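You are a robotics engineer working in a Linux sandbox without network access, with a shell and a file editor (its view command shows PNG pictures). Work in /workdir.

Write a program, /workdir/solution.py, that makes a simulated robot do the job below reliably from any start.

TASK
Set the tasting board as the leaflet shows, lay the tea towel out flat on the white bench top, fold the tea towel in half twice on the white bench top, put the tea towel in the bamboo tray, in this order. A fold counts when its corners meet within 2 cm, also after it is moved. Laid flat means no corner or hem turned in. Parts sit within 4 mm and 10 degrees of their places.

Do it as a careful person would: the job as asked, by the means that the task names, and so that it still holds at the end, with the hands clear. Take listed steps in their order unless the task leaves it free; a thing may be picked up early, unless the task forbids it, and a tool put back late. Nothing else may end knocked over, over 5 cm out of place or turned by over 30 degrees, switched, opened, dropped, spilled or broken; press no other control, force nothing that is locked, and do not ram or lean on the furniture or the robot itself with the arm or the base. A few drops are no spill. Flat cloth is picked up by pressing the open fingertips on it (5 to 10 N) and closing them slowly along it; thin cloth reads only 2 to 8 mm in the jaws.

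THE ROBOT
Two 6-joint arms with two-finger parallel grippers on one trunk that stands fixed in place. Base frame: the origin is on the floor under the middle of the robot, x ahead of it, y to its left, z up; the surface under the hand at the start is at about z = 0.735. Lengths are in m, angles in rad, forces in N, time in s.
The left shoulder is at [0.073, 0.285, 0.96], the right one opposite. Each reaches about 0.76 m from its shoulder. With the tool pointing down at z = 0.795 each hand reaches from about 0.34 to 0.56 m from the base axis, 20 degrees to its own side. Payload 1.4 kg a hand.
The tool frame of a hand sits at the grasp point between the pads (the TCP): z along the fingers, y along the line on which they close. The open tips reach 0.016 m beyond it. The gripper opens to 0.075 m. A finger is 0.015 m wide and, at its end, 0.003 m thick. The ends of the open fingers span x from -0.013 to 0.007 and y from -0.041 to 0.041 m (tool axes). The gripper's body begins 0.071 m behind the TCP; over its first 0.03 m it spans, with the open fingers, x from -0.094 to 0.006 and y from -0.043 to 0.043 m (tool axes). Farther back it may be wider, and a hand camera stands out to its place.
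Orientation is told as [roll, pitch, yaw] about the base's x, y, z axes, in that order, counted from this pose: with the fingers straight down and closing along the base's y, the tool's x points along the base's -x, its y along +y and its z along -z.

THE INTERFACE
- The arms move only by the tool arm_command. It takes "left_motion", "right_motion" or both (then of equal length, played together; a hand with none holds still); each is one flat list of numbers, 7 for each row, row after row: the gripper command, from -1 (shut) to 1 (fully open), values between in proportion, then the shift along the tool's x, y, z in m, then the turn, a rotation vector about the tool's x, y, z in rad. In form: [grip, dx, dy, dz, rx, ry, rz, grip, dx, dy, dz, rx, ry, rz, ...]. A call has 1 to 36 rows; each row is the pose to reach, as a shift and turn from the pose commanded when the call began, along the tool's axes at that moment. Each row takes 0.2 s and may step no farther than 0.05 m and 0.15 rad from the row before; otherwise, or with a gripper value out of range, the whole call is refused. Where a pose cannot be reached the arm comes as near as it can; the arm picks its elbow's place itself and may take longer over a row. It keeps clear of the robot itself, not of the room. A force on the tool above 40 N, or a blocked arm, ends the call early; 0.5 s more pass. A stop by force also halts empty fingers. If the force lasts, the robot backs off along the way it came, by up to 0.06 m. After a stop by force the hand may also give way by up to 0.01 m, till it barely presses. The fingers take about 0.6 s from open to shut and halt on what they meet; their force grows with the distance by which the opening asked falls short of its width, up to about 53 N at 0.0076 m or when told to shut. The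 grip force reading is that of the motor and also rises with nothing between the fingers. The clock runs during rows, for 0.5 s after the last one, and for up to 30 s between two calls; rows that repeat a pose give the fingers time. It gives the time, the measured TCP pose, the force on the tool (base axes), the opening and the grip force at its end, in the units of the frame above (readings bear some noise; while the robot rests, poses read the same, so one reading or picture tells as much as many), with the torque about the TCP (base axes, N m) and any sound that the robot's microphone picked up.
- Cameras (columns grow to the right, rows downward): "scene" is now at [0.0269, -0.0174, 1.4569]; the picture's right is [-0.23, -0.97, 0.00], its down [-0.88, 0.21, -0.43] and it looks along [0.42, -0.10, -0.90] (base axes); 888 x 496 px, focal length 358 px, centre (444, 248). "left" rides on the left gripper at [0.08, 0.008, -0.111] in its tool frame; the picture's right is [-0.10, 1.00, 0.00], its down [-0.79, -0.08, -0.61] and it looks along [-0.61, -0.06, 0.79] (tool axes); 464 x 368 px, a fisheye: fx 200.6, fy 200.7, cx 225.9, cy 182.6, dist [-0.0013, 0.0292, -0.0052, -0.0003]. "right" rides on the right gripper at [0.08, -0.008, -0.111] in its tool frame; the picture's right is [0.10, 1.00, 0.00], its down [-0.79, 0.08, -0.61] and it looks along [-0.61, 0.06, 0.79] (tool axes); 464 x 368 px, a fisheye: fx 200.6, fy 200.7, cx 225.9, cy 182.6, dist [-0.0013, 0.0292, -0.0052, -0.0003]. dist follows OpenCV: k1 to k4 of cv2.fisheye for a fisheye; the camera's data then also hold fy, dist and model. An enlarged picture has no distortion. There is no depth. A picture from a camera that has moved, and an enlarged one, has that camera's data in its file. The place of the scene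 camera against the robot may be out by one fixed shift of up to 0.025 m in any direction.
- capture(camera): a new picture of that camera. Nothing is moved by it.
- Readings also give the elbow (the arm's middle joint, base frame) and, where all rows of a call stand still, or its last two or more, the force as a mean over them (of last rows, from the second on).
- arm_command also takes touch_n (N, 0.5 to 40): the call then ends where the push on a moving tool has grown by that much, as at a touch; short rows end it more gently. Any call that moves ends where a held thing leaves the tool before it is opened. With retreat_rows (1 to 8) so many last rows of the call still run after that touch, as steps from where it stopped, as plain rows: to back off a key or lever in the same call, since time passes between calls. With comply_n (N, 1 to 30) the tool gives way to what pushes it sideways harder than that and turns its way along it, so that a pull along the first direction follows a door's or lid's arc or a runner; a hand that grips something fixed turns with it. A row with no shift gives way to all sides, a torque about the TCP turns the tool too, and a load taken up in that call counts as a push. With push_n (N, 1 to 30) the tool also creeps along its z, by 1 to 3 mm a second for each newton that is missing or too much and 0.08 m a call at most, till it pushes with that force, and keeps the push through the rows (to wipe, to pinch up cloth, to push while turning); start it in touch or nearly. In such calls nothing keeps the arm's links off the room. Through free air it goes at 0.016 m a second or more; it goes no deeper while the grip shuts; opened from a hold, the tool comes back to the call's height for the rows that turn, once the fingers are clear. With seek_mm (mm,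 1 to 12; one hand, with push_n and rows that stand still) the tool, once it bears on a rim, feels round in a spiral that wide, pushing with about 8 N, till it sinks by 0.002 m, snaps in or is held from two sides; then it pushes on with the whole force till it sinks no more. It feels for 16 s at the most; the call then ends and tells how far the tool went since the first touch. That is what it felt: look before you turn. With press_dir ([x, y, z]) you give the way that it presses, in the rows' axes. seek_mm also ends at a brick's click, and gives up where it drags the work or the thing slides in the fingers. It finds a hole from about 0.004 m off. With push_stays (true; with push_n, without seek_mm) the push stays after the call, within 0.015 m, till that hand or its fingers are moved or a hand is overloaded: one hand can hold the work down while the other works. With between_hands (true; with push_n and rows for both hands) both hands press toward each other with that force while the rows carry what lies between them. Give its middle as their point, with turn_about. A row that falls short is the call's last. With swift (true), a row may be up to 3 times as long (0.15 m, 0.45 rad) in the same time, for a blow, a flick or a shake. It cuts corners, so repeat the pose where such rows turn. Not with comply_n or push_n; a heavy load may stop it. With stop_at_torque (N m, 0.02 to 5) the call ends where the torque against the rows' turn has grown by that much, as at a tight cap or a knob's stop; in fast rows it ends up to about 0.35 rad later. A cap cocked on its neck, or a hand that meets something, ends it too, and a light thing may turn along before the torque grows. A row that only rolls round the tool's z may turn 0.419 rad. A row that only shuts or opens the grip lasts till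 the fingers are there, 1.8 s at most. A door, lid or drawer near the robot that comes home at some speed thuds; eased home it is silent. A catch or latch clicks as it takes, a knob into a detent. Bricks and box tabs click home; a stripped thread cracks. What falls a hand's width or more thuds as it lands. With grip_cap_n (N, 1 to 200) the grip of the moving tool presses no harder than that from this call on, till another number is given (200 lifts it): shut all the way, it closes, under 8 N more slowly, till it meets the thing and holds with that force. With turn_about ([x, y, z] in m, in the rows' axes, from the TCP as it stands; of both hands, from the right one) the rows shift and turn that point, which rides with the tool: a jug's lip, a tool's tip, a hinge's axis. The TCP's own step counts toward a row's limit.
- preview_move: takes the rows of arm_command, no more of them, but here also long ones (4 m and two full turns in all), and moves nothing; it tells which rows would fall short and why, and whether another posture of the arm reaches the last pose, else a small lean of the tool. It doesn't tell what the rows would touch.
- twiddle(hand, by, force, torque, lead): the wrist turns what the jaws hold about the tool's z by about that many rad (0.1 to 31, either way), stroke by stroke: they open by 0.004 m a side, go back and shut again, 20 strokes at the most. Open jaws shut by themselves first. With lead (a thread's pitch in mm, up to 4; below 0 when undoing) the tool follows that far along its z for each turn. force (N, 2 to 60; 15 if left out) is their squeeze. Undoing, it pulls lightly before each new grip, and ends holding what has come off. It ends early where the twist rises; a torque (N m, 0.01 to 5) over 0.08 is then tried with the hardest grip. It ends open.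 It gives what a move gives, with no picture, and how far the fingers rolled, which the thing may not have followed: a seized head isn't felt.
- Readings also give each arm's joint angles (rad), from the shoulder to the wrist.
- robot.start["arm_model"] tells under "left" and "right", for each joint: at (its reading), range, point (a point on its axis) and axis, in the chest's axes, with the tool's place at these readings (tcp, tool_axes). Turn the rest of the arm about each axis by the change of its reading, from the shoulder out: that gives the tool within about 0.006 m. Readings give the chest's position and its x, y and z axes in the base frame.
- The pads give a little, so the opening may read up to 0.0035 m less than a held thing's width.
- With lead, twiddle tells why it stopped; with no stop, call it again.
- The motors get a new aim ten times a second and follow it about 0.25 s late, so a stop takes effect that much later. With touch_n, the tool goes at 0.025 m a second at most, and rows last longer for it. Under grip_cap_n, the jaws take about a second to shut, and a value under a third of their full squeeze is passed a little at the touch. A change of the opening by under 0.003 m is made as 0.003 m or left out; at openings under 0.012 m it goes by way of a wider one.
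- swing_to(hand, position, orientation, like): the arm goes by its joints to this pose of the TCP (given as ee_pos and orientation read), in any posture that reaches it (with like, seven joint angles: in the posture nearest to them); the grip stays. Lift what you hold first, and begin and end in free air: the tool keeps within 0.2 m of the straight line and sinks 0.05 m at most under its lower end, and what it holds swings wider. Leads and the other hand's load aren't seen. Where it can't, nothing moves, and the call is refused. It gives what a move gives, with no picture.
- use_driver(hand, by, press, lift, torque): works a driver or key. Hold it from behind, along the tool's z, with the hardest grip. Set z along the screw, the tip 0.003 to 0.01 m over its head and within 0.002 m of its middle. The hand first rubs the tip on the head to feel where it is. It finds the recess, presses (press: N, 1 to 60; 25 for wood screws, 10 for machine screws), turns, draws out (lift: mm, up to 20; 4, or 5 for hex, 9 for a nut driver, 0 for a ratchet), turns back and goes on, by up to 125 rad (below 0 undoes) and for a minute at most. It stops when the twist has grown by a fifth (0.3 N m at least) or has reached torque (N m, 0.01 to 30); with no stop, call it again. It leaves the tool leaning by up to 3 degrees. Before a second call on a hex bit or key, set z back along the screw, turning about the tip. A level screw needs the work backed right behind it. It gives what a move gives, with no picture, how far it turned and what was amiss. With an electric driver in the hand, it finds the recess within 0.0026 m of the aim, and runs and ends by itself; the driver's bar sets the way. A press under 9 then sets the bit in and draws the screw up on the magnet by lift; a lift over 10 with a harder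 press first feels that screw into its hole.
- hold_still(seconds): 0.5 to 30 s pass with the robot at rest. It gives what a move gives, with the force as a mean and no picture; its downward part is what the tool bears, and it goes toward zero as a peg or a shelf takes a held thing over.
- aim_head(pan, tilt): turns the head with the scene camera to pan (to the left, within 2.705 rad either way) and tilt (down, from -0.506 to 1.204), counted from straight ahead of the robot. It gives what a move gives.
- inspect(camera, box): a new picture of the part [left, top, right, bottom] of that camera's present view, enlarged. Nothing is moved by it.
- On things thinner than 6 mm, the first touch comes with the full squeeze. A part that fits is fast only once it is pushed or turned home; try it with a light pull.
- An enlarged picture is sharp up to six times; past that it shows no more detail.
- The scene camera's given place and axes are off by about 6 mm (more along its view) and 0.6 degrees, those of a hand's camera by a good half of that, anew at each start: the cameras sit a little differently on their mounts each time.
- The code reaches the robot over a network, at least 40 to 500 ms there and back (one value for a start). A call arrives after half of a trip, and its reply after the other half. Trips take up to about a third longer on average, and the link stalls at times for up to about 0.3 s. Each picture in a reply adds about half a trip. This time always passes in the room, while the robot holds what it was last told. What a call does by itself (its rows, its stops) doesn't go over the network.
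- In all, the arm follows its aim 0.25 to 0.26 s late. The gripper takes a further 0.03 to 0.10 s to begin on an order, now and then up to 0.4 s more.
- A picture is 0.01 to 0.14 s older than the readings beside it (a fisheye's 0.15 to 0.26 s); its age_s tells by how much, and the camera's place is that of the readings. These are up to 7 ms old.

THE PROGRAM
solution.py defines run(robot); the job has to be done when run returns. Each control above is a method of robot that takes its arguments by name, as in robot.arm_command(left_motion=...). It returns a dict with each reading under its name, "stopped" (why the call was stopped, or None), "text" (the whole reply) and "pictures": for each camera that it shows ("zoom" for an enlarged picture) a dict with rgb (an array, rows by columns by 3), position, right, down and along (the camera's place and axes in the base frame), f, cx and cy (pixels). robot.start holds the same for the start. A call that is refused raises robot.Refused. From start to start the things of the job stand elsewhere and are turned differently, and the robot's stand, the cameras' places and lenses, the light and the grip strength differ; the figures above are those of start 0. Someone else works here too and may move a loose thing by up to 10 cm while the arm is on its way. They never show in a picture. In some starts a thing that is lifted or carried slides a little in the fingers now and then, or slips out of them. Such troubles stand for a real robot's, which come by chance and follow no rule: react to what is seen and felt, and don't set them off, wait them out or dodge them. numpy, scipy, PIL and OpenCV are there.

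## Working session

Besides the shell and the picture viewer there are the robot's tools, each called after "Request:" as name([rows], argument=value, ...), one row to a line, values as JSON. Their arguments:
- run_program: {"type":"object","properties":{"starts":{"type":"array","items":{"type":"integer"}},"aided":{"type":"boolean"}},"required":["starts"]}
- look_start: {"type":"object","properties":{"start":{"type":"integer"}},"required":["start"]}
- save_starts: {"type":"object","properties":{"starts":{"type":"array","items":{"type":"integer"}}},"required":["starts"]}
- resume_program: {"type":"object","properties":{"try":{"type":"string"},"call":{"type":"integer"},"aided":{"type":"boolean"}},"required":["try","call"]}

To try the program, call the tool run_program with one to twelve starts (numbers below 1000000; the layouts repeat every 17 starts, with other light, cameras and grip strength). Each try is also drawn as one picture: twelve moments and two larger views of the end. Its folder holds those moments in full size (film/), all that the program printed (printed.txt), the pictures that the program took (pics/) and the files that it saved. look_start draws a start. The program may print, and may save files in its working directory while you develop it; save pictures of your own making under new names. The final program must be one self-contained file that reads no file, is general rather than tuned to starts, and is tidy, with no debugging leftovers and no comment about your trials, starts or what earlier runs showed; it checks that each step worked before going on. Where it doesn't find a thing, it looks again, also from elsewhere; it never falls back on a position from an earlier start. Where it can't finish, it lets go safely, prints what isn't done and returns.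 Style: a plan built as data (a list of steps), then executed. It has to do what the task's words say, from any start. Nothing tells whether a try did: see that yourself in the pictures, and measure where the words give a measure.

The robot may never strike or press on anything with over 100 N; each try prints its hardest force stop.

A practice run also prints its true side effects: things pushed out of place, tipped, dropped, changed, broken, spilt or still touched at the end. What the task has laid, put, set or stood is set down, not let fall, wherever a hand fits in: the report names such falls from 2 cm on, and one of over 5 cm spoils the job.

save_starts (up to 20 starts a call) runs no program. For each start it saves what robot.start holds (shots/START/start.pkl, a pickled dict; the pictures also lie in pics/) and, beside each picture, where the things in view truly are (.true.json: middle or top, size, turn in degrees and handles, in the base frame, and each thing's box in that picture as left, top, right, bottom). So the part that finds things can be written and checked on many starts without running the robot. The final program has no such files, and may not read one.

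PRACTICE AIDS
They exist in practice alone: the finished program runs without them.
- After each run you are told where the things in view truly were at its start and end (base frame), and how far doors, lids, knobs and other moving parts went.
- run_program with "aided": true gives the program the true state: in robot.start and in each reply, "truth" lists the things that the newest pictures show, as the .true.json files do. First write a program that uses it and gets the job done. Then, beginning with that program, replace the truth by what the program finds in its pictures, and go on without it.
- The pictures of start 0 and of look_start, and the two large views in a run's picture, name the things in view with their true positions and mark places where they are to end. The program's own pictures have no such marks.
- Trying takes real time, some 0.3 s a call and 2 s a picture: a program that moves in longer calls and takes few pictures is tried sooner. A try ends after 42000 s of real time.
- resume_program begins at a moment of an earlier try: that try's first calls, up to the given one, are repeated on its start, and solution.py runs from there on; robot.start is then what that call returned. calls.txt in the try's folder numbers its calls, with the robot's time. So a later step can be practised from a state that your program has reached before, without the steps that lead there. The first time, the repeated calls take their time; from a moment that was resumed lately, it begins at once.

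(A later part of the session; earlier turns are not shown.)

```bash
cd /workdir; wc -l src/*.py; ls runs | tail -12; cat dev/x9.py
```

```text
   113 src/a_base.py
   304 src/b_arm.py
   267 src/c_view.py
   106 src/d_space.py
   117 src/d_things.py
   182 src/e_find.py
   240 src/f_world.py
   318 src/g_tea.py
   188 src/h_cloth.py
   392 src/i_hands.py
   365 src/j_towel.py
   232 src/k_folds.py
    84 src/z_plan.py
  2908 total
064_start243
064_start244
064_start245
064_start247
064_start248
064_start249
065_start238
065_start241
065_start243
065_start244
065_start247
065_start249
def main(robot):
    job=Job(robot); rig=job.rig; get_ready(job); R=[]
    for h in SIDES: tune(job,h)
    cloth=look_at_towel(job); job.place=choose_place(job); room=Room(job.blocks())
    def rec(h,tag,x):
        R.append(dict(h=h,tag=tag,x=x,pose=tuple(rig.pose(h)),read=tuple(rig.reading(h)),w=rig.width(h),F=rig.state[h+'_contact_force'],M=rig.state[h+'_moment']))
    def probe(h,tag):
        P=rig.pose(h); ax=unit(np.cross(P.R[:,1],UP)); T=tips_of(P); rec(h,tag,None)
        for a in (.08,.04,0,-.04,-.08,-.04,0,.04,.08,-.08,0):
            push_on(rig,{h:[tips_at(at(T,tips_of(rig.pose(h))[2]),rot(ax*a)@P.R)]},turn=0.04,press=8.0); rec(h,tag,a)
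        for F in (3,8,16,22,8):
            push_on(rig,{h:[tips_at(at(T,tips_of(rig.pose(h))[2]),P.R)]*2},turn=0.04,press=F); rec(h,tag+'F',F)
    try:
        for h in SIDES:
            spots=[np.array([x,y*SIDES[h]]) for x in (0.33,0.37,0.41) for y in (0.03,0.07,0.11,0.15)]
            s=max(spots,key=lambda p:min(room.distance(at(p,BENCH_Z)[None]).min(),cloth.misses([p])[0]*(cloth.depth_at(p)<0.0005)))
            for k,(dy,lean) in enumerate(((0,0.1),(-0.6*SIDES[h],0.6))):
                try:
                    tool=tips_at(at(s,BENCH_Z),tool_axes(facing_out(h,s)+dy,lean))
                    if rig.slack(h,tool)<0.05 or room.gap(tool,hand_balls(0.05))<0.005: continue
                    job.come_to({h:tool.shifted(0.03*UP)},0.043); rig.settle(h,tool.shifted(0.008*UP)); rig.settle(h,rig.pose(h).at_height(tool.p[2]-0.004),sink=True,press=8.0)
                    probe(h,f'bench{k}'); lift_off(job,[h])
                except Trouble as x: dbg('X',x); let_go_safely(job)
            job.park([h])
        pinches=choose_corners(job,cloth,0.043,0)
        if pinches:
            press_on(job,cloth,pinches,8.0,0.005)
            for h in SIDES: probe(h,'cloth')
            lift_off(job,SIDES)
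    finally: _pickle.dump(R,open('rock.pkl','wb'))
```

```bash
cd /workdir; cat src/a_base.py src/b_arm.py src/i_hands.py
```

```text
"""Sets the tasting board, then spreads, folds and puts away the tea towel."""
import contextlib
import itertools
import math
import re
from collections import namedtuple

import cv2
import numpy as np
from scipy import ndimage
from scipy.optimize import minimize
from scipy.spatial.transform import Rotation

# ---------------------------------------------------------------- geometry

UP = np.array([0.0, 0.0, 1.0])
TOOL_DOWN = np.diag([-1.0, 1.0, -1.0])
BENCH_Z = 0.735


class Trouble(Exception):
    """A step can't go on as it is."""


class Undone(Trouble):
    """What the steps before should have left is not there."""


class Pose(namedtuple("Pose", "p R")):
    """A place and axes; a @ b chains two poses, a(points) maps points."""

    def __matmul__(self, other):
        return Pose(self.p + self.R @ other.p, self.R @ other.R)

    def __call__(self, points):
        return np.asarray(points, float) @ self.R.T + self.p

    def inverse(self):
        return Pose(-self.R.T @ self.p, self.R.T)

    def shifted(self, by):
        return Pose(self.p + by, self.R)

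    def at_height(self, z):
        return Pose(at(self.p, z), self.R)

    def toward(self, other, share):
        return Pose(self.p + share * (other.p - self.p), self.R @ rot(share * rotvec(self.R.T @ other.R)))

    @property
    def yaw(self):
        return bearing(self.R[:, 0])


def norm(v):
    return np.linalg.norm(v, axis=-1)


def unit(v):
    v = np.asarray(v, float)
    return v / np.maximum(norm(v), 1e-12)[..., None]


def at(xy, z):
    return np.array([xy[0], xy[1], z], float)


def lifted(xy, z):
    xy = np.asarray(xy, float)[..., :2]
    return np.concatenate([xy, np.broadcast_to(z, xy.shape[:-1])[..., None]], -1)


def rot(v):
    return cv2.Rodrigues(np.asarray(v, float))[0]


def rotvec(R):
    return Rotation.from_matrix(R).as_rotvec()


def turn_between(a, b):
    """The smallest rotation that takes direction a to direction b."""
    axis = np.cross(a, b)
    return rot(unit(axis) * math.atan2(norm(axis), a @ b))


def wrap(angle):
    return (angle + np.pi) % (2 * np.pi) - np.pi


def heading(angle):
    return np.stack([np.cos(angle), np.sin(angle)], -1)


def bearing(v):
    return math.atan2(v[1], v[0])


def across(v):
    return np.array([-v[1], v[0]])


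def upright(p, yaw=0.0):
    return Pose(np.asarray(p, float), rot(UP * yaw))


def tool_axes(yaw, lean=0.0, roll=0.0):
    """Fingers down, then leaning forward toward the heading yaw."""
    return rot(UP * yaw) @ rot([0, -lean, 0]) @ rot([roll, 0, 0]) @ TOOL_DOWN


def floats(values):
    return [float(v) for v in values]
# ---------------------------------------------------------------- the arms

SIDES = {"left": 1.0, "right": -1.0}
OTHER = {"left": "right", "right": "left"}
JOINT_LOW = np.array([-2.583, -1.536, 0.035, -1.536, 0.035, -2.059])
JOINT_HIGH = np.array([3.019, 2.059, 3.054, 1.536, 3.107, 2.059])
JOINT_STIFFNESS = np.array([80.0, 80.0, 80.0, 10.0, 10.0, 10.0])
JOINT_DRAG = np.array([0.004, 0.013, 0.011, 0.007, 0.006, 0.006])  # how far friction holds a joint back
UPPER_ARM, FOREARM, FOREARM_BEND = 0.264, math.hypot(0.06, 0.245), math.atan2(0.06, 0.245)
FULL_OPENING, TIP = 0.075, 0.016
FALLS_SHORT = re.compile(r"(left|right) hand out of reach.*?row (\d+).*?short by ([\d.]+) m(?: and ([\d.]+) rad)?")
# Balls (x, y, z, radius) in the tool's axes that the robot keeps off its own body.
HULL = np.array([[0.083, 0, -0.135, 0.019], [-0.011, 0.039, -0.045, 0.03], [-0.011, -0.039, -0.045, 0.03],
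                 [-0.07, 0.017, -0.079, 0.05], [-0.07, -0.017, -0.079, 0.05], [-0.044, 0, -0.168, 0.059]])


def shoulder(hand):
    return np.array([0.06, 0.3 * SIDES[hand], 0.96])


def joints_for(hand, pose):
    """The elbow-up joint angles for a pose of the tool; out of reach, those of the stretched arm."""
    side, x, z = SIDES[hand], pose.R[:, 0], pose.R[:, 2]
    wrist = pose.p - 0.1664 * z - 0.044 * x - shoulder(hand)
    swing = bearing(wrist)
    c, s = math.cos(swing), math.sin(swing)
    pitch = math.atan2(z[0] * c + z[1] * s, z[2]) % (2 * math.pi)
    out = wrist[0] * c + wrist[1] * s - 0.074 * math.sin(pitch) - 0.02
    up = wrist[2] - 0.074 * math.cos(pitch)
    cosine = (out * out + up * up - UPPER_ARM ** 2 - FOREARM ** 2) / (2 * UPPER_ARM * FOREARM)
    bend = math.acos(min(max(cosine, -1), 1))
    lift = math.atan2(out, up) - math.atan2(FOREARM * math.sin(bend), UPPER_ARM + FOREARM * math.cos(bend))
    elbow = bend + FOREARM_BEND
    axis = np.array([c * math.cos(pitch), s * math.cos(pitch), -math.sin(pitch)])
    return np.array([-side * swing, lift, elbow, wrap(pitch - lift - elbow),
                     math.acos(min(max(side * (z[0] * s - z[1] * c), -1), 1)),
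                     side * math.atan2(axis @ pose.R[:, 1], axis @ x)])


def slack(hand, pose):
    """How easily an arm takes a pose: 0 at the end of its reach or of a joint's range, 1 and more with ease."""
    q = joints_for(hand, pose)
    spare = (UPPER_ARM + FOREARM) * (1 - math.cos((q[2] - FOREARM_BEND) / 2))
    return min((q - JOINT_LOW).min() / 0.2, (JOINT_HIGH - q).min() / 0.2, (spare - 0.004) / 0.03)


def body_gap(hand, pose):
    """How far a hand is from where the robot would stop it short of its base or the arm's mount."""
    points = pose(HULL[:, :3])
    outside = np.abs(points - [0, 0, 0.5]) - [0.16, 0.43, 0.372]
    base = norm(np.maximum(outside, 0)) + np.minimum(outside.max(-1), 0)
    mount = np.hypot(norm((points - shoulder(hand))[:, :2]), np.maximum(points[:, 2] - 1.0, 0)) - 0.059
    return (np.minimum(base, mount) - HULL[:, 3]).min()


def arm_at(hand, q):
    """The tool's pose, the joints' places and the joints' axes at these angles."""
    s = SIDES[hand]
    points = np.array([[0.06, 0.3 * s, 0.92], [0.08, 0.3 * s, 0.96], [0.08, 0.3 * s, 1.224], [0.02, 0.3 * s, 1.469],
                       [0.02, 0.3 * s, 1.543], [0.02, 0.3 * s, 1.543], [0.064, 0.1336 * s, 1.543]])
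    axes = np.array([[0, 0, -s], [0, 1, 0], [0, 1, 0], [0, 1, 0], [-s, 0, 0], [0, 1, 0]])
    R = np.array([[1, 0, 0], [0, 0, -s], [0, s, 0]])
    for j in range(6):
        turn = rot(axes[j] * q[j])
        points[j + 1:] = (points[j + 1:] - points[j]) @ turn.T + points[j]
        axes[j + 1:] = axes[j + 1:] @ turn.T
        R = turn @ R
    return Pose(points[6], R), points[:6], axes


def wrist_axes(hand, pose):
    """The directions about which the wrist's three joints turn the tool."""
    z = pose.R[:, 2]
    pitch = at(across(heading(bearing(pose([-0.044, 0, -0.1664]) - shoulder(hand)))), 0)
    return np.array([pitch, unit(np.cross(pitch, z)), z])


def wind_up(hand, q, force):
    """The joints' extra lead that makes the tool press with this force."""
    tool, points, axes = arm_at(hand, q)
    return np.cross(axes, tool.p - points) @ force / JOINT_STIFFNESS


def rows_between(a, b, pace, turn):
    return max(1, math.ceil(norm(b.p - a.p) / pace), math.ceil(norm(rotvec(a.R.T @ b.R)) / turn))


class Stopped(Trouble):
    """The robot ended a move early."""


class Rig:
    """The robot, with moves that make up for the friction in its soft joints and for its readings' errors.

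    Poses are as the scene camera has the room; readings and aims are as the robot has them."""

    def __init__(self, robot):
        self.robot = robot
        self.state = dict(robot.start)
        self.aim = {hand: self.reading(hand) for hand in SIDES}
        self.opening = {hand: self.width(hand) for hand in SIDES}
        self.drag = {hand: np.zeros(6) for hand in SIDES}
        self.offset = {hand: np.zeros(3) for hand in SIDES}
        self.twist = {hand: np.zeros(3) for hand in SIDES}
        self.friction = {hand: JOINT_DRAG for hand in SIDES}
        self.unsure = set()  # the hands whose aims the robot may have changed
        self.camera_shift = {camera: np.zeros(3) for camera in ("scene", *SIDES)}

    def call(self, tool, **arguments):
        try:
            reply = getattr(self.robot, tool)(**arguments)
        except self.robot.Refused as refusal:
            raise Trouble(f"{tool} was refused: {refusal}") from None
        self.state.update(reply)
        return reply

    def reading(self, hand):
        turn = Rotation.from_euler("xyz", self.state[hand + "_orientation"]).as_matrix()
        return Pose(np.array(self.state[hand + "_ee_pos"], float), turn @ TOOL_DOWN)

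    def wrist_error(self, hand, reading):
        return rot(self.twist[hand] @ wrist_axes(hand, reading))

    def pose(self, hand):
        reading = self.reading(hand)
        return Pose(reading.p + self.offset[hand], self.wrist_error(hand, reading) @ reading.R)

    def as_read(self, hand, pose):
        reading = pose
        for _ in range(2):
            reading = Pose(pose.p - self.offset[hand], self.wrist_error(hand, reading).T @ pose.R)
        return reading

    def slack(self, hand, pose):
        pose = self.as_read(hand, pose)
        return min(slack(hand, pose), (body_gap(hand, pose) - 0.012) / 0.015)

    def gap(self, poses, balls):
        """The room that the arms leave each other in these poses, truly and as the robot has them."""
        return min(arms_gap(poses, balls), arms_gap({hand: self.as_read(hand, poses[hand]) for hand in SIDES}, balls))

    def can_go(self, routes):
        """Whether the robot would take the hands through these poses together."""
        legs, motions = max(map(len, routes.values())), {}
        for hand, way in routes.items():
            poses = [way[min(leg, len(way) - 1)] for leg in np.unique(np.linspace(0, legs - 1, 36).round().astype(int))]
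            turn, rows = np.zeros(3), []
            for step in (self.aim[hand].inverse() @ self.as_read(hand, pose) for pose in poses):
                short = rotvec(step.R)
                turn = min(short, short - 2 * np.pi * unit(short), key=lambda each: norm(each - turn))
                rows += [0.0, *step.p, *turn]
            motions[hand + "_motion"] = floats(rows)
        try:
            text = self.robot.preview_move(**motions)["text"]
            dbg("PREVIEW", text[:300] if "fall short" in text else "ok")
            return "fall short" not in text
        except self.robot.Refused:
            return True

    def width(self, hand):
        return self.state[hand + "_gripper_width"]

    def elbow_up(self, hand):
        """Whether the arm stands in the posture that the moves here reckon with."""
        angles = np.delete(self.state[hand + "_joint angles"], 2)
        return np.abs(angles - joints_for(hand, self.reading(hand))).max() < 0.15

    def lead(self, hand):
        return joints_for(hand, self.aim[hand]) - joints_for(hand, self.reading(hand))

    def view(self, camera, picture, white=None):
        view = View(picture, white, self.camera_shift[camera])
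        if camera in SIDES:
            view.pose = self.pose(camera) @ self.reading(camera).inverse() @ view.pose
        return view

    def look(self, camera):
        if camera in SIDES:
            self.call("hold_still", seconds=0.5)
        return self.view(camera, self.call("capture", camera=camera)["pictures"][camera])

    def zoom(self, camera, view, points):
        reply = self.call("inspect", camera=camera, box=view.box_round(points))
        return self.view(camera, reply["pictures"]["zoom"], view.white)

    def shift_camera(self, camera, views, by):
        """Corrects a camera's given place, for these views and from now on."""
        self.camera_shift[camera] = self.camera_shift[camera] + views[0].pose.R.T @ by
        for view in views:
            view.pose = view.pose.shifted(by)

    def register(self, hand, views, seen, known):
        """Corrects a hand's pose and its camera's views so that a thing seen by it is where it is known to be."""
        change = known @ seen.inverse()
        tool, reading = change @ self.pose(hand), self.reading(hand)
        self.offset[hand] = tool.p - reading.p
        self.twist[hand] = np.linalg.solve(wrist_axes(hand, reading).T, rotvec(tool.R @ reading.R.T))
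        for view in views:
            view.pose = change @ view.pose

    def swing(self, hand, pose):
        pose = self.as_read(hand, pose)
        angles = Rotation.from_matrix(pose.R @ TOOL_DOWN).as_euler("xyz")
        like = np.insert(joints_for(hand, pose), 2, 0.0)
        reply = self.call("swing_to", hand=hand, position=floats(pose.p), orientation=floats(angles), like=floats(like))
        self.aim[hand] = self.reading(hand) if reply["stopped"] else pose
        self.drag[hand] = np.clip(self.lead(hand), -JOINT_DRAG, JOINT_DRAG)
        if reply["stopped"]:
            raise Stopped(reply["stopped"])
        self.unsure.discard(hand)

    def play(self, rows, **options):
        """Sends rows of (aim, opening) to one hand or both; goes on past a row that the robot misses by a little."""
        shortfalls = 0
        while any(rows.values()):
            motions = {}
            for hand in rows:
                steps = [(self.aim[hand].inverse() @ aim, opening) for aim, opening in rows[hand][:36]]
                motions[hand + "_motion"] = floats(
                    v for step, opening in steps
                    for v in (np.clip(2 * opening / FULL_OPENING - 1, -1, 1), *step.p, *rotvec(step.R)))
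            reply = self.call("arm_command", **motions, **options)
            short = {hand: (int(row), float(by), float(angle or 0)) for hand, row, by, angle in FALLS_SHORT.findall(reply["text"])}
            count, shortfalls = min([len(steps)] + [row for row, _, _ in short.values()]), shortfalls + bool(short)
            failure = reply["stopped"] or next((f"the {hand} hand's way is out of reach" for hand, (_, by, angle) in short.items()
                                                if by > 0.012 or angle > 0.12 or shortfalls > 8), None)
            for hand in rows:
                before = rows[hand][count - 2][0] if count > 1 else self.aim[hand]
                aim, self.opening[hand] = rows[hand][count - 1]
                if hand in short:
                    aim = aim.toward(before, min(short[hand][1] / max(norm(aim.p - before.p), 1e-4), 1.0))
                self.aim[hand] = self.reading(hand) if failure else aim
            if failure or short:
                self.unsure.update(rows)
            if failure:
                raise Stopped(failure)
            rows = self.spaced({hand: each[count:] for hand, each in rows.items()}, options.get("swift", False))

    def move(self, routes, opening=None, pace=0.03, turn=0.11, press=0.0, then_press=0.0):
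        """Takes hands from where they are through poses; they may press down all the way, or at its end.

        The pace, in m a row, may be given for each leg."""
        legs = range(max(map(len, routes.values())))
        paces = np.broadcast_to(pace, len(legs))
        routes = {hand: [self.reading(hand)] + [self.as_read(hand, way[min(leg, len(way) - 1)]) for leg in legs]
                  for hand, way in routes.items()}
        counts = [max(rows_between(*way[leg:leg + 2], paces[leg], turn) for way in routes.values()) for leg in legs]
< truncated lines 361-531 >
...ar(spot, reach), upright(at(spot, cloth.chart.z))
    hidden = job.finger_mask(hand, view) + opened((view.light < 0.3) & ~is_cloth(view), 2)
    fit = fit_pose([view], lambda eye, _: [edge], known, [*shift, tilt, tilt, 0.015], [0.014, 0.009, 0.005, 0.003],
                   [hidden], near=0.002)
    dbg("cloth seen", hand, (fit.pose.p - known.p) * 1e3, np.degrees(rotvec(fit.pose.R)), fit.share)
    if fit.share > 0.45 and norm((job.stray(hand) + known.p - fit.pose.p)[:2]) < MOST_STRAY:
        job.rig.register(hand, [view], fit.pose, known)


def find_fingertip(view, clouds, expected):
    """How far a fingertip stands from where it is thought to be in a picture from above, and how well it shows.

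    The hand is given as clouds of points round its parts, that finger first."""
    tip = clouds[0][:4].mean(0)
    chart = Chart(tip, 0.05, 0.0005, tip[2])
    finger, hand = (chart.draw(view, view.covered(parts, 0)) > 0.5 for parts in (clouds[:1], clouds))
    near = norm(chart.points - tip) < 0.016
    inside, around = finger & near, ~hand & near
    if not inside.any() or around.sum() < 0.42 * near.sum():
        return np.zeros(3), 0.0
    brightest = min(np.percentile(chart.draw(view, view.light)[finger], 40) + 0.22, 0.6)
    dark = chart.draw(view, (view.teal < 0.78 * np.percentile(view.teal, 90)) & (view.light < brightest) & ~is_wood(view))
    score = cv2.filter2D(dark, -1, inside / inside.sum() - around / around.sum())
    stray = norm((chart.points - tip - expected)[..., :2]) / MOST_STRAY
    column, row = cv2.minMaxLoc(score - 0.3 * stray ** 2)[3]
    return at(chart.place([column, row]) - tip[:2], 0), score[row, column] * (stray[row, column] < 1)


def sight_tips(job, hand):
    """Sets a hand right by its nearer fingertip as the scene camera sees it; False if that doesn't show."""
    rig, tool = job.rig, job.rig.pose(hand)
    fingers = [tool(cloud) for cloud in finger_clouds(rig.width(hand) - 0.002)]  # the rim mirrors the towel
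    finger = min(fingers, key=lambda each: norm(each[0] - job.scene.pose.p))
    body = tool(list(itertools.product((-0.094, 0.006), (-0.043, 0.043), (-0.071, -0.1))))
    view = rig.zoom("scene", job.scene, finger[0] + 0.06 * np.concatenate([np.eye(3), -np.eye(3)]))
    shift, score = find_fingertip(view, [finger, body], -job.stray(hand))
    dbg("tip seen", hand, shift * 1e3, score, (job.stray(hand) + shift) * 1e3)
    if score > 0.7:
        rig.offset[hand] = rig.offset[hand] + shift
    return score > 0.7


def sight_close(job, hand, cloth, spot, height_slack):
    """Sets a hand right that is close over the towel."""
    if not (lies_low(job, cloth) and sight_tips(job, hand)):
        sight_cloth(job, hand, cloth, spot, [0.005, 0.005, height_slack])


def tune(job, hand):
    """Has a hand look at the tray or the board, unless it has been set right by one of them."""
    if hand in job.offsets:
        return
    slab = min((slab for slab in (job.tray, job.board) if slab), key=lambda s: norm((s.p - shoulder(hand))[:2]))
    yaw = facing_out(hand, slab.p)
    pose = Pose(at(slab.p[:2] - 0.06 * heading(yaw), 0.87), tool_axes(yaw, 0.1))
    job.come_to({hand: drawn_in(job.rig, hand, pose, 0.4)}, 0.05)
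    view = job.hand_view(hand)
    if slab is job.tray:
        job.sight_tray(hand, view)
    else:
        job.sight_board(hand, view, job.on_board())


def push_on(rig, ways, **options):
    """Moves hands through poses, going on where the robot stops because cloth has left the fingers."""
    for _ in range(4):
        try:
            return rig.move(ways, **options)
        except Stopped as stop:
            if "left the" not in str(stop):
                raise
        hand, way = next(iter(ways.items()))
        passed = np.argmin([norm(pose.p - rig.pose(hand).p) for pose in way])
        ways = {hand: way[min(passed + 1, len(way) - 1):] for hand, way in ways.items()}
        options["pace"] = np.min(options.get("pace", 0.03))
    raise Trouble("the cloth keeps catching on the fingers")


def sweep(rig, shifts, opening, rows):
    """Opens or shuts fingers that press on the cloth while the hands shift along it."""
    starts, done = {hand: (rig.reading(hand), rig.lead(hand), rig.opening[hand]) for hand in shifts}, 0
    for _ in range(4):
        try:
            return rig.play(rig.spaced({
                hand: [(rig.ahead(hand, pose.shifted(share * at(shifts[hand], 0)), lead), width + share * (opening - width))
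                       for share in np.arange(done + 1, rows + 1) / rows] for hand, (pose, lead, width) in starts.items()}))
        except Stopped as stop:
            if "left the" not in str(stop):
                raise
        share = min((rig.width(hand) - width) / (opening - width or 1.0) for hand, (_, _, width) in starts.items())
        done = int(np.clip(share * rows, done, rows - 1))
    raise Trouble("the cloth keeps catching on the fingers")


def come_over(job, cloth, pinches):
    """Brings hands over their pinches, and sets them right by the towel."""
    rig = job.rig
    opening = max(each.nip.opening for each in pinches.values())
    for hand in pinches:
        rig.offset[hand] = rig.offset[hand] - job.stray(hand)
    job.come_to({hand: drawn_in(rig, hand, each.tool.shifted(max(0.035, 0.095 - camera_height(each.tool)) * UP), 0.05)
                 for hand, each in pinches.items()}, opening)
    for hand, each in pinches.items():
        if each.nip.opening < opening:
            rig.grip([hand], each.nip.opening)
        sight_cloth(job, hand, cloth, each.nip.spot, [0.007, 0.007, 0.003])


def press_on(job, cloth, pinches, force, within, layers=1):
    """Sets the fingertips down on the towel by eye, within so much of their spots, and presses."""
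    rig = job.rig
    come_over(job, cloth, pinches)
    push_on(rig, {hand: [each.tool.shifted(0.018 * UP)] for hand, each in pinches.items()}, pace=0.012)
    for hand, each in pinches.items():
        spot, tool, bias = each.nip.spot, each.tool.shifted(0.001 * (layers - 1) * UP), np.zeros(3)
        for more in (2, 1, 0):
            for _ in range(4):
                rig.settle(hand, tool.shifted(bias + (0.006 + 0.002 * layers) * UP))
                sight_close(job, hand, cloth, spot, 0.002)
                dbg("hover", hand, (rig.pose(hand).p - tool.p - bias) * 1e3)
                if norm((rig.pose(hand).p - tool.p - bias)[:2]) < within:
                    break
            rig.settle(hand, rig.pose(hand).at_height(tool.p[2]), sink=True, press=force)
            sunk = tool.p[2] - rig.pose(hand).p[2]
            if rig.state[hand + "_contact_force"][2] > 4:
                rig.offset[hand] = rig.offset[hand] + sunk * UP
            sight_close(job, hand, cloth, spot, 0.0005)
            miss = at(rig.pose(hand).p - tool.p, 0)
            dbg("pressed", hand, sunk * 1e3, (rig.pose(hand).p - tool.p) * 1e3, rig.state[hand + "_contact_force"])
            if not more or abs(miss[:2] @ each.nip.way) < 1.2 * within and norm(miss) < 2 * within:
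                break
            bias = bias - 0.5 * miss
            push_on(rig, {hand: [rig.pose(hand).shifted(0.008 * UP)]})
    dbg("TRUE", "pressed")


def pinch(job, cloth, pinches, force, within, layers=1):
    """Presses the open fingertips on the towel, shuts them along it and lifts them a little."""
    rig = job.rig
    job.failed += [(hand, each.tool) for hand, each in pinches.items()]
    press_on(job, cloth, pinches, force, within, layers)
    slides = {hand: each.nip.slide * each.nip.way for hand, each in pinches.items()}
    job.outer = {hand: np.sign(each.tool.R[:2, 1] @ each.nip.way) for hand, each in pinches.items() if each.nip.slide}
    gathered = min(each.nip.gathered for each in pinches.values())
    sweep(rig, {hand: -slide for hand, slide in slides.items()}, gathered, 12)
    if gathered:
        dbg("TRUE", "gathered", [job.hand_view(h) and 0 for h in pinches])
        push_on(rig, {hand: [rig.pose(hand)] for hand in pinches}, opening=0.0)
    rig.grip(pinches, 0.0, rows=2, grip_cap_n=200)
    dbg("TRUE", "shut")
    for hand in pinches:
        job.misses[hand] = (job.misses[hand] + 1) * (rig.width(hand) < 0.35 * LAYER)
    if not all(each.nip.bite[0] < rig.width(hand) / LAYER < each.nip.bite[1] for hand, each in pinches.items()):
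        if gathered:
            push_on(rig, {hand: [rig.pose(hand)] for hand in pinches}, press=0.6 * force)
        sweep(rig, {hand: 1.2 * slide for hand, slide in slides.items()}, max(each.nip.opening for each in pinches.values()), 8)
        dbg("TRUE", "undone")
        lift_off(job, pinches)
        raise Trouble("the fingers didn't get a good hold of the towel")
    job.turned_over = False
    for hand in pinches:
        job.offsets[hand].append(rig.offset[hand])
    haul(job, {hand: [rig.pose(hand).shifted(0.015 * UP)] for hand in pinches}, pace=0.008)
    dbg("TRUE", "lifted")
    del job.failed[-len(pinches):]


def haul(job, ways, **options):
    """Moves hands that hold the towel, and checks that they still do."""
    push_on(job.rig, ways, **options)
    if min(job.rig.width(hand) for hand in ways) < 0.35 * LAYER:
        raise Trouble("the fingers don't hold the towel")


HOLDING_TRIALS = sorted((abs(tilt) + 2 * abs(turn), tilt, turn)
                        for tilt in np.arange(-4, 12) * 0.12 for turn in np.arange(-5, 6) * 0.25)


def holding_at(job, room, hand, point, R):
    """The strain and the pose of a hand with its fingertips at a point and axes as like R as the arm can have them."""
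    now, out, best = job.rig.pose(hand), facing_out(hand, point), (np.inf, None)
    axis, rolled = -at(across(heading(out)), 0), wrap(tool_yaw(now) - facing_out(hand, now.p))
    rolled += wrap(tool_yaw(Pose(point, R)) - out - rolled)
    too_far = rolled - np.clip(rolled, -2.2, 2.2)  # the wrist can't roll on round the back
    for cost, tilt, turn in HOLDING_TRIALS:
        if cost >= best[0]:
            break
        pose = tips_at(point, rot(axis * tilt) @ rot(UP * (turn - too_far)) @ R)
        cost += 3 * max(0.5 - job.rig.slack(hand, pose), 0)
        if cost < best[0]:
            low = (pose(HOLDING_BALLS[:, :3])[:, 2] - HOLDING_BALLS[:, 3])[HOLDING_BALLS[:, 2] < -0.04].min()
            cost += 150 * (max(0.012 - room.gap(pose, HOLDING_BALLS), 0) + max(BENCH_Z + 0.014 - low, 0))
            best = min(best, (cost, pose), key=lambda option: option[0])
    return best[0] + 2 * abs(too_far), best[1]


def along(job, points, axes):
    """Ways (by hand) for fingertips that go through points, with axes like these."""
    room = Room(job.blocks(tray_open=True))
    return {hand: [holding_at(job, room, hand, point, axes[hand])[1] for point in points[hand]] for hand in points}


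def release(job, slides, opening):
    """Opens the fingers as they slide on, and lifts them clear."""
    rig = job.rig
    push_on(rig, {hand: [rig.pose(hand).shifted(at(slide, 0))] for hand, slide in slides.items()}, opening=opening, pace=0.008)
    rig.grip(slides, opening, rows=2)
    dbg("TRUE", "opened")
    lift_off(job, slides)


def lift_off(job, hands):
    rig, job.outer = job.rig, {}
    up = {hand: job.over(hand, rig.pose(hand), rig.pose(hand).p[2] + 0.05, 0.02) for hand in hands}
    push_on(rig, {hand: [up[hand], aside] for hand, aside in job.parted(up).items()}, pace=0.015)


def free_stroke(job, hand, shift, opening):
    """As much of a level shift as a hand has room and reach for."""
    room, balls, pose = Room(job.blocks(tray_open=True)), hand_balls(opening), job.rig.pose(hand)
    return next((by for by in np.linspace(at(shift, 0), 0, 12)
                 if room.gap(pose.shifted(by), balls) > 0.004 and job.rig.slack(hand, pose.shifted(by)) > 0), np.zeros(3))


def smooth_out(job, hands, opening, onward):
    """Undoes the pinches: presses them on the bench and opens the fingers as they stroke outward and draw the towel on."""
    rig = job.rig
    outward = {hand: job.outer[hand] * unit(rig.pose(hand).R[:2, 1]) for hand in hands}
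    down = {hand: rig.pose(hand).shifted(at(-BACK * way, BENCH_Z + 0.001 - tips_of(rig.pose(hand))[2]))
            for hand, way in outward.items()}
    rig.move({hand: [pose] for hand, pose in down.items()}, pace=0.007, then_press=5.0)
    dbg("TRUE", "down")
    sweep(rig, {hand: free_stroke(job, hand, (opening / 2 + BACK + 0.004) * way + onward, opening)
                for hand, way in outward.items()}, opening, 8)
    dbg("TRUE", "opened")
    lift_off(job, outward)


def upper_side(pose):
    """The way from the lower finger of a tilted hand to the upper one."""
    return pose.R[:, 1] * np.clip(pose.R[2, 1] / 0.2, -1, 1)


def slip_out(job, hands, steps, opening):
    """Lifts the upper finger of tilted hands off the towel and draws the lower one out from under it, by these steps."""
    rig = job.rig
    push_on(rig, {hand: [rig.pose(hand).shifted(upper_side(rig.pose(hand)) * opening / 2)] for hand in hands},
            opening=opening, pace=0.004)
    rig.grip(hands, opening, rows=3)
    dbg("TRUE", "opened")
    poses = {hand: rig.pose(hand) for hand in hands}
    push_on(rig, along(job, {hand: tips_of(pose) + np.array(steps) for hand, pose in poses.items()},
                       {hand: pose.R for hand, pose in poses.items()}), pace=0.01)
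    dbg("TRUE", "out")
    lift_off(job, hands)


def slide_towel(job, cloth, layers, moves):
    """Presses the open fingertips on the towel's middle and slides it by the easiest of these turns and goals."""
    rig, room, balls, box = job.rig, Room(job.blocks(tray_open=True)), hand_balls(FULL_OPENING), cloth.box()
    middle, long = cloth.core(0.03), np.argmax(sides_of(box))
    nips = [Nip(middle, heading(bearing(box[long - 3] - box[long]) + angle), FULL_OPENING, 0.3 * abs(angle))
            for angle in np.arange(-1, 3) * np.pi / 4]
    options = []
    for hand in SIDES:
        for each, (turn, goal) in itertools.product(pinch_options(job, room, hand, nips), moves):
            way = [upright(at(middle + share * (goal - cloth.middle), 0), share * SLIP * turn) @ each.tool.shifted(at(-middle, 0))
                   for share in (0.25, 0.5, 0.75, 1.0)]
            ease = min(min(rig.slack(hand, pose) / 0.6, room.gap(pose, balls) / 0.012) for pose in way)
            options.append((min(ease, 1.0) + each.ease if ease > 0 else -np.inf, hand, each, way, turn))
    ease, hand, each, way, turn = max(options, key=lambda option: option[0], default=[-np.inf] * 5)
    if ease == -np.inf:
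        raise Trouble("the towel's middle is out of reach")
    dbg("slide", hand, ease, turn, middle, way[-1].p, tool_yaw(each.tool))
    press_on(job, cloth, {hand: each}, 7.0, 0.012, layers)
    push_on(rig, {hand: [pose.at_height(rig.pose(hand).p[2]) for pose in way]}, pace=0.01, turn=0.08, press=7.0)
    dbg("TRUE", "slid", rig.state[hand + "_contact_force"])
    lift_off(job, [hand])
    job.folds, job.turned_over = [heading(bearing(way) + turn) for way in job.folds], False
```

```bash
cd /workdir; sed -n 245,304p src/b_arm.py; sed -n 1,115p src/i_hands.py
```

```text
        routes = {hand: [self.reading(hand)] + [self.as_read(hand, way[min(leg, len(way) - 1)]) for leg in legs]
                  for hand, way in routes.items()}
        counts = [max(rows_between(*way[leg:leg + 2], paces[leg], turn) for way in routes.values()) for leg in legs]
        rows = {}
        for hand, way in routes.items():
            poses = [way[leg].toward(way[leg + 1], (k + 1) / counts[leg]) for leg in legs for k in range(counts[leg])]
            q, drag, aims = joints_for(hand, way[0]), self.drag[hand], []
            for pose in poses:
                last, q = q, joints_for(hand, pose)
                drag = np.clip(drag + 8 * (q - last), -JOINT_DRAG, JOINT_DRAG)
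                aims.append(self.ahead(hand, pose, drag + wind_up(hand, q, -press * UP) if press else drag))
            if then_press:
                aims.append(self.ahead(hand, poses[-1], drag + wind_up(hand, q, -then_press * UP)))
            self.drag[hand] = drag
            goal = self.opening[hand] if opening is None else opening
            rows[hand] = list(zip(aims, np.linspace(self.opening[hand], goal, len(aims) + 1)[1:]))
        swift = bool(paces.max() > 0.05)
        self.play(self.spaced(rows, swift), **({"swift": True} if swift else {}))

    @staticmethod
    def ahead(hand, pose, lead):
        """The aim that lies ahead of a pose by these joint angles."""
        q = joints_for(hand, pose)
        return arm_at(hand, q + lead)[0] @ (arm_at(hand, q)[0].inverse() @ pose)

    def spaced(self, rows, swift=False):
        """The rows, with more put in where a step would be too long."""
        result, last = {hand: [] for hand in rows}, {hand: self.aim[hand] for hand in rows}
        longest = np.array([0.049, 0.148]) * (3 if swift else 1)
        for row in zip(*rows.values()):
            count = max(rows_between(last[hand], aim, *longest) for hand, (aim, _) in zip(rows, row))
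            for hand, (aim, opening) in zip(rows, row):
                result[hand] += [(last[hand].toward(aim, (k + 1) / count), opening) for k in range(count)]
                last[hand] = aim
        return result

    def settle(self, hand, pose, sink=False, press=0.0):
        """Backs a hand off and brings it down onto a pose close by; with sink, it only goes on down, and may press.

        Each joint turns the same way every time, so that its friction and play repeat."""
        pose = self.as_read(hand, pose)
        rise = joints_for(hand, pose.shifted(0.007 * UP)) - joints_for(hand, pose)
        way = np.where(rise < -1e-5, -1.0, 1.0)
        lead, back = -way * self.friction[hand], rise + 0.006 * way
        if sink:
            aims = [self.ahead(hand, self.reading(hand).toward(pose, share), lead) for share in (0.25, 0.5, 0.75, 1)]
            if press:
                aims.append(self.ahead(hand, pose, lead + wind_up(hand, joints_for(hand, pose), -press * UP)))
        else:
            leads = [back + 1.5 * way * JOINT_DRAG] * 2 + [lead + share * back for share in (1, 0.6, 0.3, 0)]
            aims = [self.ahead(hand, pose, each) for each in leads]
        self.play(self.spaced({hand: [(aim, self.opening[hand]) for aim in aims]}))
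        self.drag[hand] = -way * JOINT_DRAG
        if not sink:
            felt = np.clip(-way * self.lead(hand), -0.03, 0.045)
            self.friction[hand] = 0.35 * self.friction[hand] + 0.65 * felt

    def grip(self, hands, opening, rows=1, **options):
        self.play({hand: [(self.aim[hand], w) for w in np.linspace(self.opening[hand], opening, rows + 1)[1:]]
                   for hand in hands}, **options)
# ---------------------------------------------------------------- holding cloth

LAYER = 0.0018  # what a pinched layer reads in the jaws
BACK = 0.006  # how far a pinch goes back inward as it is set down
SLIP = 1.15  # how much farther the fingers turn than the towel that they press on
LOWEST_VIEW = 0.055  # a camera nearer to the bench than this sees the towel too nearly edge-on
MOST_STRAY = 0.022  # a sighting that puts a hand farther than this from its usual offset is mistaken
HOLDING_BALLS = hand_balls(0.02)
CLOTH_LEANS = (0.0, 0.12, 0.25, 0.38, 0.5, 0.62, 0.72, 0.8)
MORE_DIP = (0.0, -0.04, 0.03)  # for the first, second and third try at a pinch

# A place to pinch: the spot between the open fingertips, the way from the inner finger to the outer one, the opening,
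# what a turn from the best way costs, how much farther inward the hand stands when it is shut, the angle by which the
# outer finger is the lower one, the opening at which the fingers stop pressing, and the range of layers for a good hold.
Nip = namedtuple("Nip", "spot way opening cost slide dip gathered bite", defaults=(0.0, 0.0, 0.0, 0.0, (0.35, np.inf)))
Pinch = namedtuple("Pinch", "ease nip tool")


def tips_at(point, R):
    """The tool's pose with the lowest edge of its fingertips at a point."""
    return Pose(np.asarray(point, float) - tips_of(Pose(np.zeros(3), R)), R)


def tips_of(pose):
    return pose([0.0065 * np.clip(-4 * pose.R[2, 0], -1, 1), 0, TIP])


def when_shut(nip, tool):
    return tool.shifted(at(-nip.slide * nip.way, 0))


def pinch_options(job, room, hand, nips):
    """The ways for a hand to pinch at one of these nips, the best first."""
    balls, options = hand_balls(nips[0].opening), []
    for nip, half, lean in itertools.product(nips, (0, np.pi), CLOTH_LEANS):
        yaw, dip = wrap(bearing(nip.way) + np.pi / 2 + half), nip.dip + (nip.dip > 0) * MORE_DIP[job.misses[hand] % 3]
        tool = tips_at(at(nip.spot, BENCH_Z + 0.001), rot(at(dip * across(nip.way), 0)) @ tool_axes(yaw, lean))
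        reach = min(job.rig.slack(hand, tool), job.rig.slack(hand, when_shut(nip, tool)) if nip.slide else np.inf)
        reach = min(reach, job.rig.slack(hand, tool.shifted(0.05 * UP)) + 0.15) / 0.6 if reach > 0 else 0.0
        clear = room.gap(tool, balls) / 0.012 if reach > 0 else 0.0
        if clear > 0.1:
            cost = 0.4 * lean ** 2 + nip.cost + 0.12 * abs(wrap(yaw - facing_out(hand, nip.spot)))
            cost += sum(0.3 for who, tried in job.failed
                        if who == hand and norm(tried.p - tool.p) < 0.015 and norm(rotvec(tried.R.T @ tool.R)) < 0.2)
            options.append(Pinch(min(reach, clear, 1.0) - cost, nip, tool))
    return sorted(options, key=lambda option: -option.ease)


def plan_pinches(job, nips, tray_open=False, spare=0.0):
    """The best pinches among these nips (by hand) that leave the arms room for each other; None if there are none."""
    if not all(nips.values()):
        return None
    room, balls = Room(job.blocks(tray_open=tray_open)), hand_balls(0.05)
    options = [pinch_options(job, room, hand, each)[:24] for hand, each in nips.items()]
    best = (-np.inf, None)
    for choice in sorted(itertools.product(*options), key=lambda pinches: -sum(each.ease for each in pinches)):
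        ease, pinches = sum(each.ease for each in choice), dict(zip(nips, choice))
        if ease <= best[0]:
            break
        gap = 1.0 if len(choice) == 1 else job.rig.gap({hand: each.tool for hand, each in pinches.items()}, balls) - spare
        if 0.004 < gap < 1 and choice[0].nip.slide:
            gap = min(gap, job.rig.gap({hand: when_shut(each.nip, each.tool) for hand, each in pinches.items()}, HOLDING_BALLS))
        if gap > 0.004:
            best = max(best, (ease - 30 * max(0.025 - gap, 0), pinches), key=lambda option: option[0])
    return best[1]


def ease_of(pinches):
    return min(each.ease for each in pinches.values()) if pinches else -9.0


def can_pinch(job, pinches):
    """Whether the robot would bring the hands to these pinches and let them press."""
    return job.rig.can_go({hand: job.way_to(hand, each.tool) + [each.tool.shifted(by * UP) for by in (0.04, 0.0, -0.02)]
                           for hand, each in pinches.items()})


def checked_pinches(job, nips, **options):
    """The best pinches among these nips that the robot would make; None if there are none."""
    for _ in range(4):
        pinches = plan_pinches(job, nips, **options)
        if not pinches or can_pinch(job, pinches):
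            return pinches
        alone = [hand for hand, each in pinches.items() if not can_pinch(job, {hand: each})]
        job.failed += [(hand, pinches[hand].tool) for hand in alone or pinches]
    return None


def easiest_pinch(job, nips, **options):
    """The best pinch among these nips for either hand, with the other one out of the way; None if there is none."""
    hands = sorted(SIDES, key=lambda hand: -ease_of(plan_pinches(job, {hand: nips}, **options)))
    for hand in hands:
        job.park([OTHER[hand]])
        pinches = checked_pinches(job, {hand: nips}, **options)
        if pinches:
            return pinches
    return None


def camera_height(tool):
    return tool([0.08, 0, -0.111])[2] - BENCH_Z


def lies_low(job, cloth):
    """Whether the towel is folded or nearly spread out, and not in a heap."""
    return bool(job.folds) or cloth.area > 0.7 * TOWEL_SIDE ** 2


def sight_cloth(job, hand, cloth, spot, shift):
    """Sets a hand right by the towel's outline round a spot, as both cameras see it; a flat towel also tells its tilt."""
    if camera_height(job.rig.pose(hand)) < LOWEST_VIEW:
        return
    reach, tilt = (0.32, 0.01) if lies_low(job, cloth) else (0.08, 0.004)
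    view, edge, known = job.hand_view(hand), cloth.edge_near(spot, reach), upright(at(spot, cloth.chart.z))
    hidden = job.finger_mask(hand, view) + opened((view.light < 0.3) & ~is_cloth(view), 2)
```

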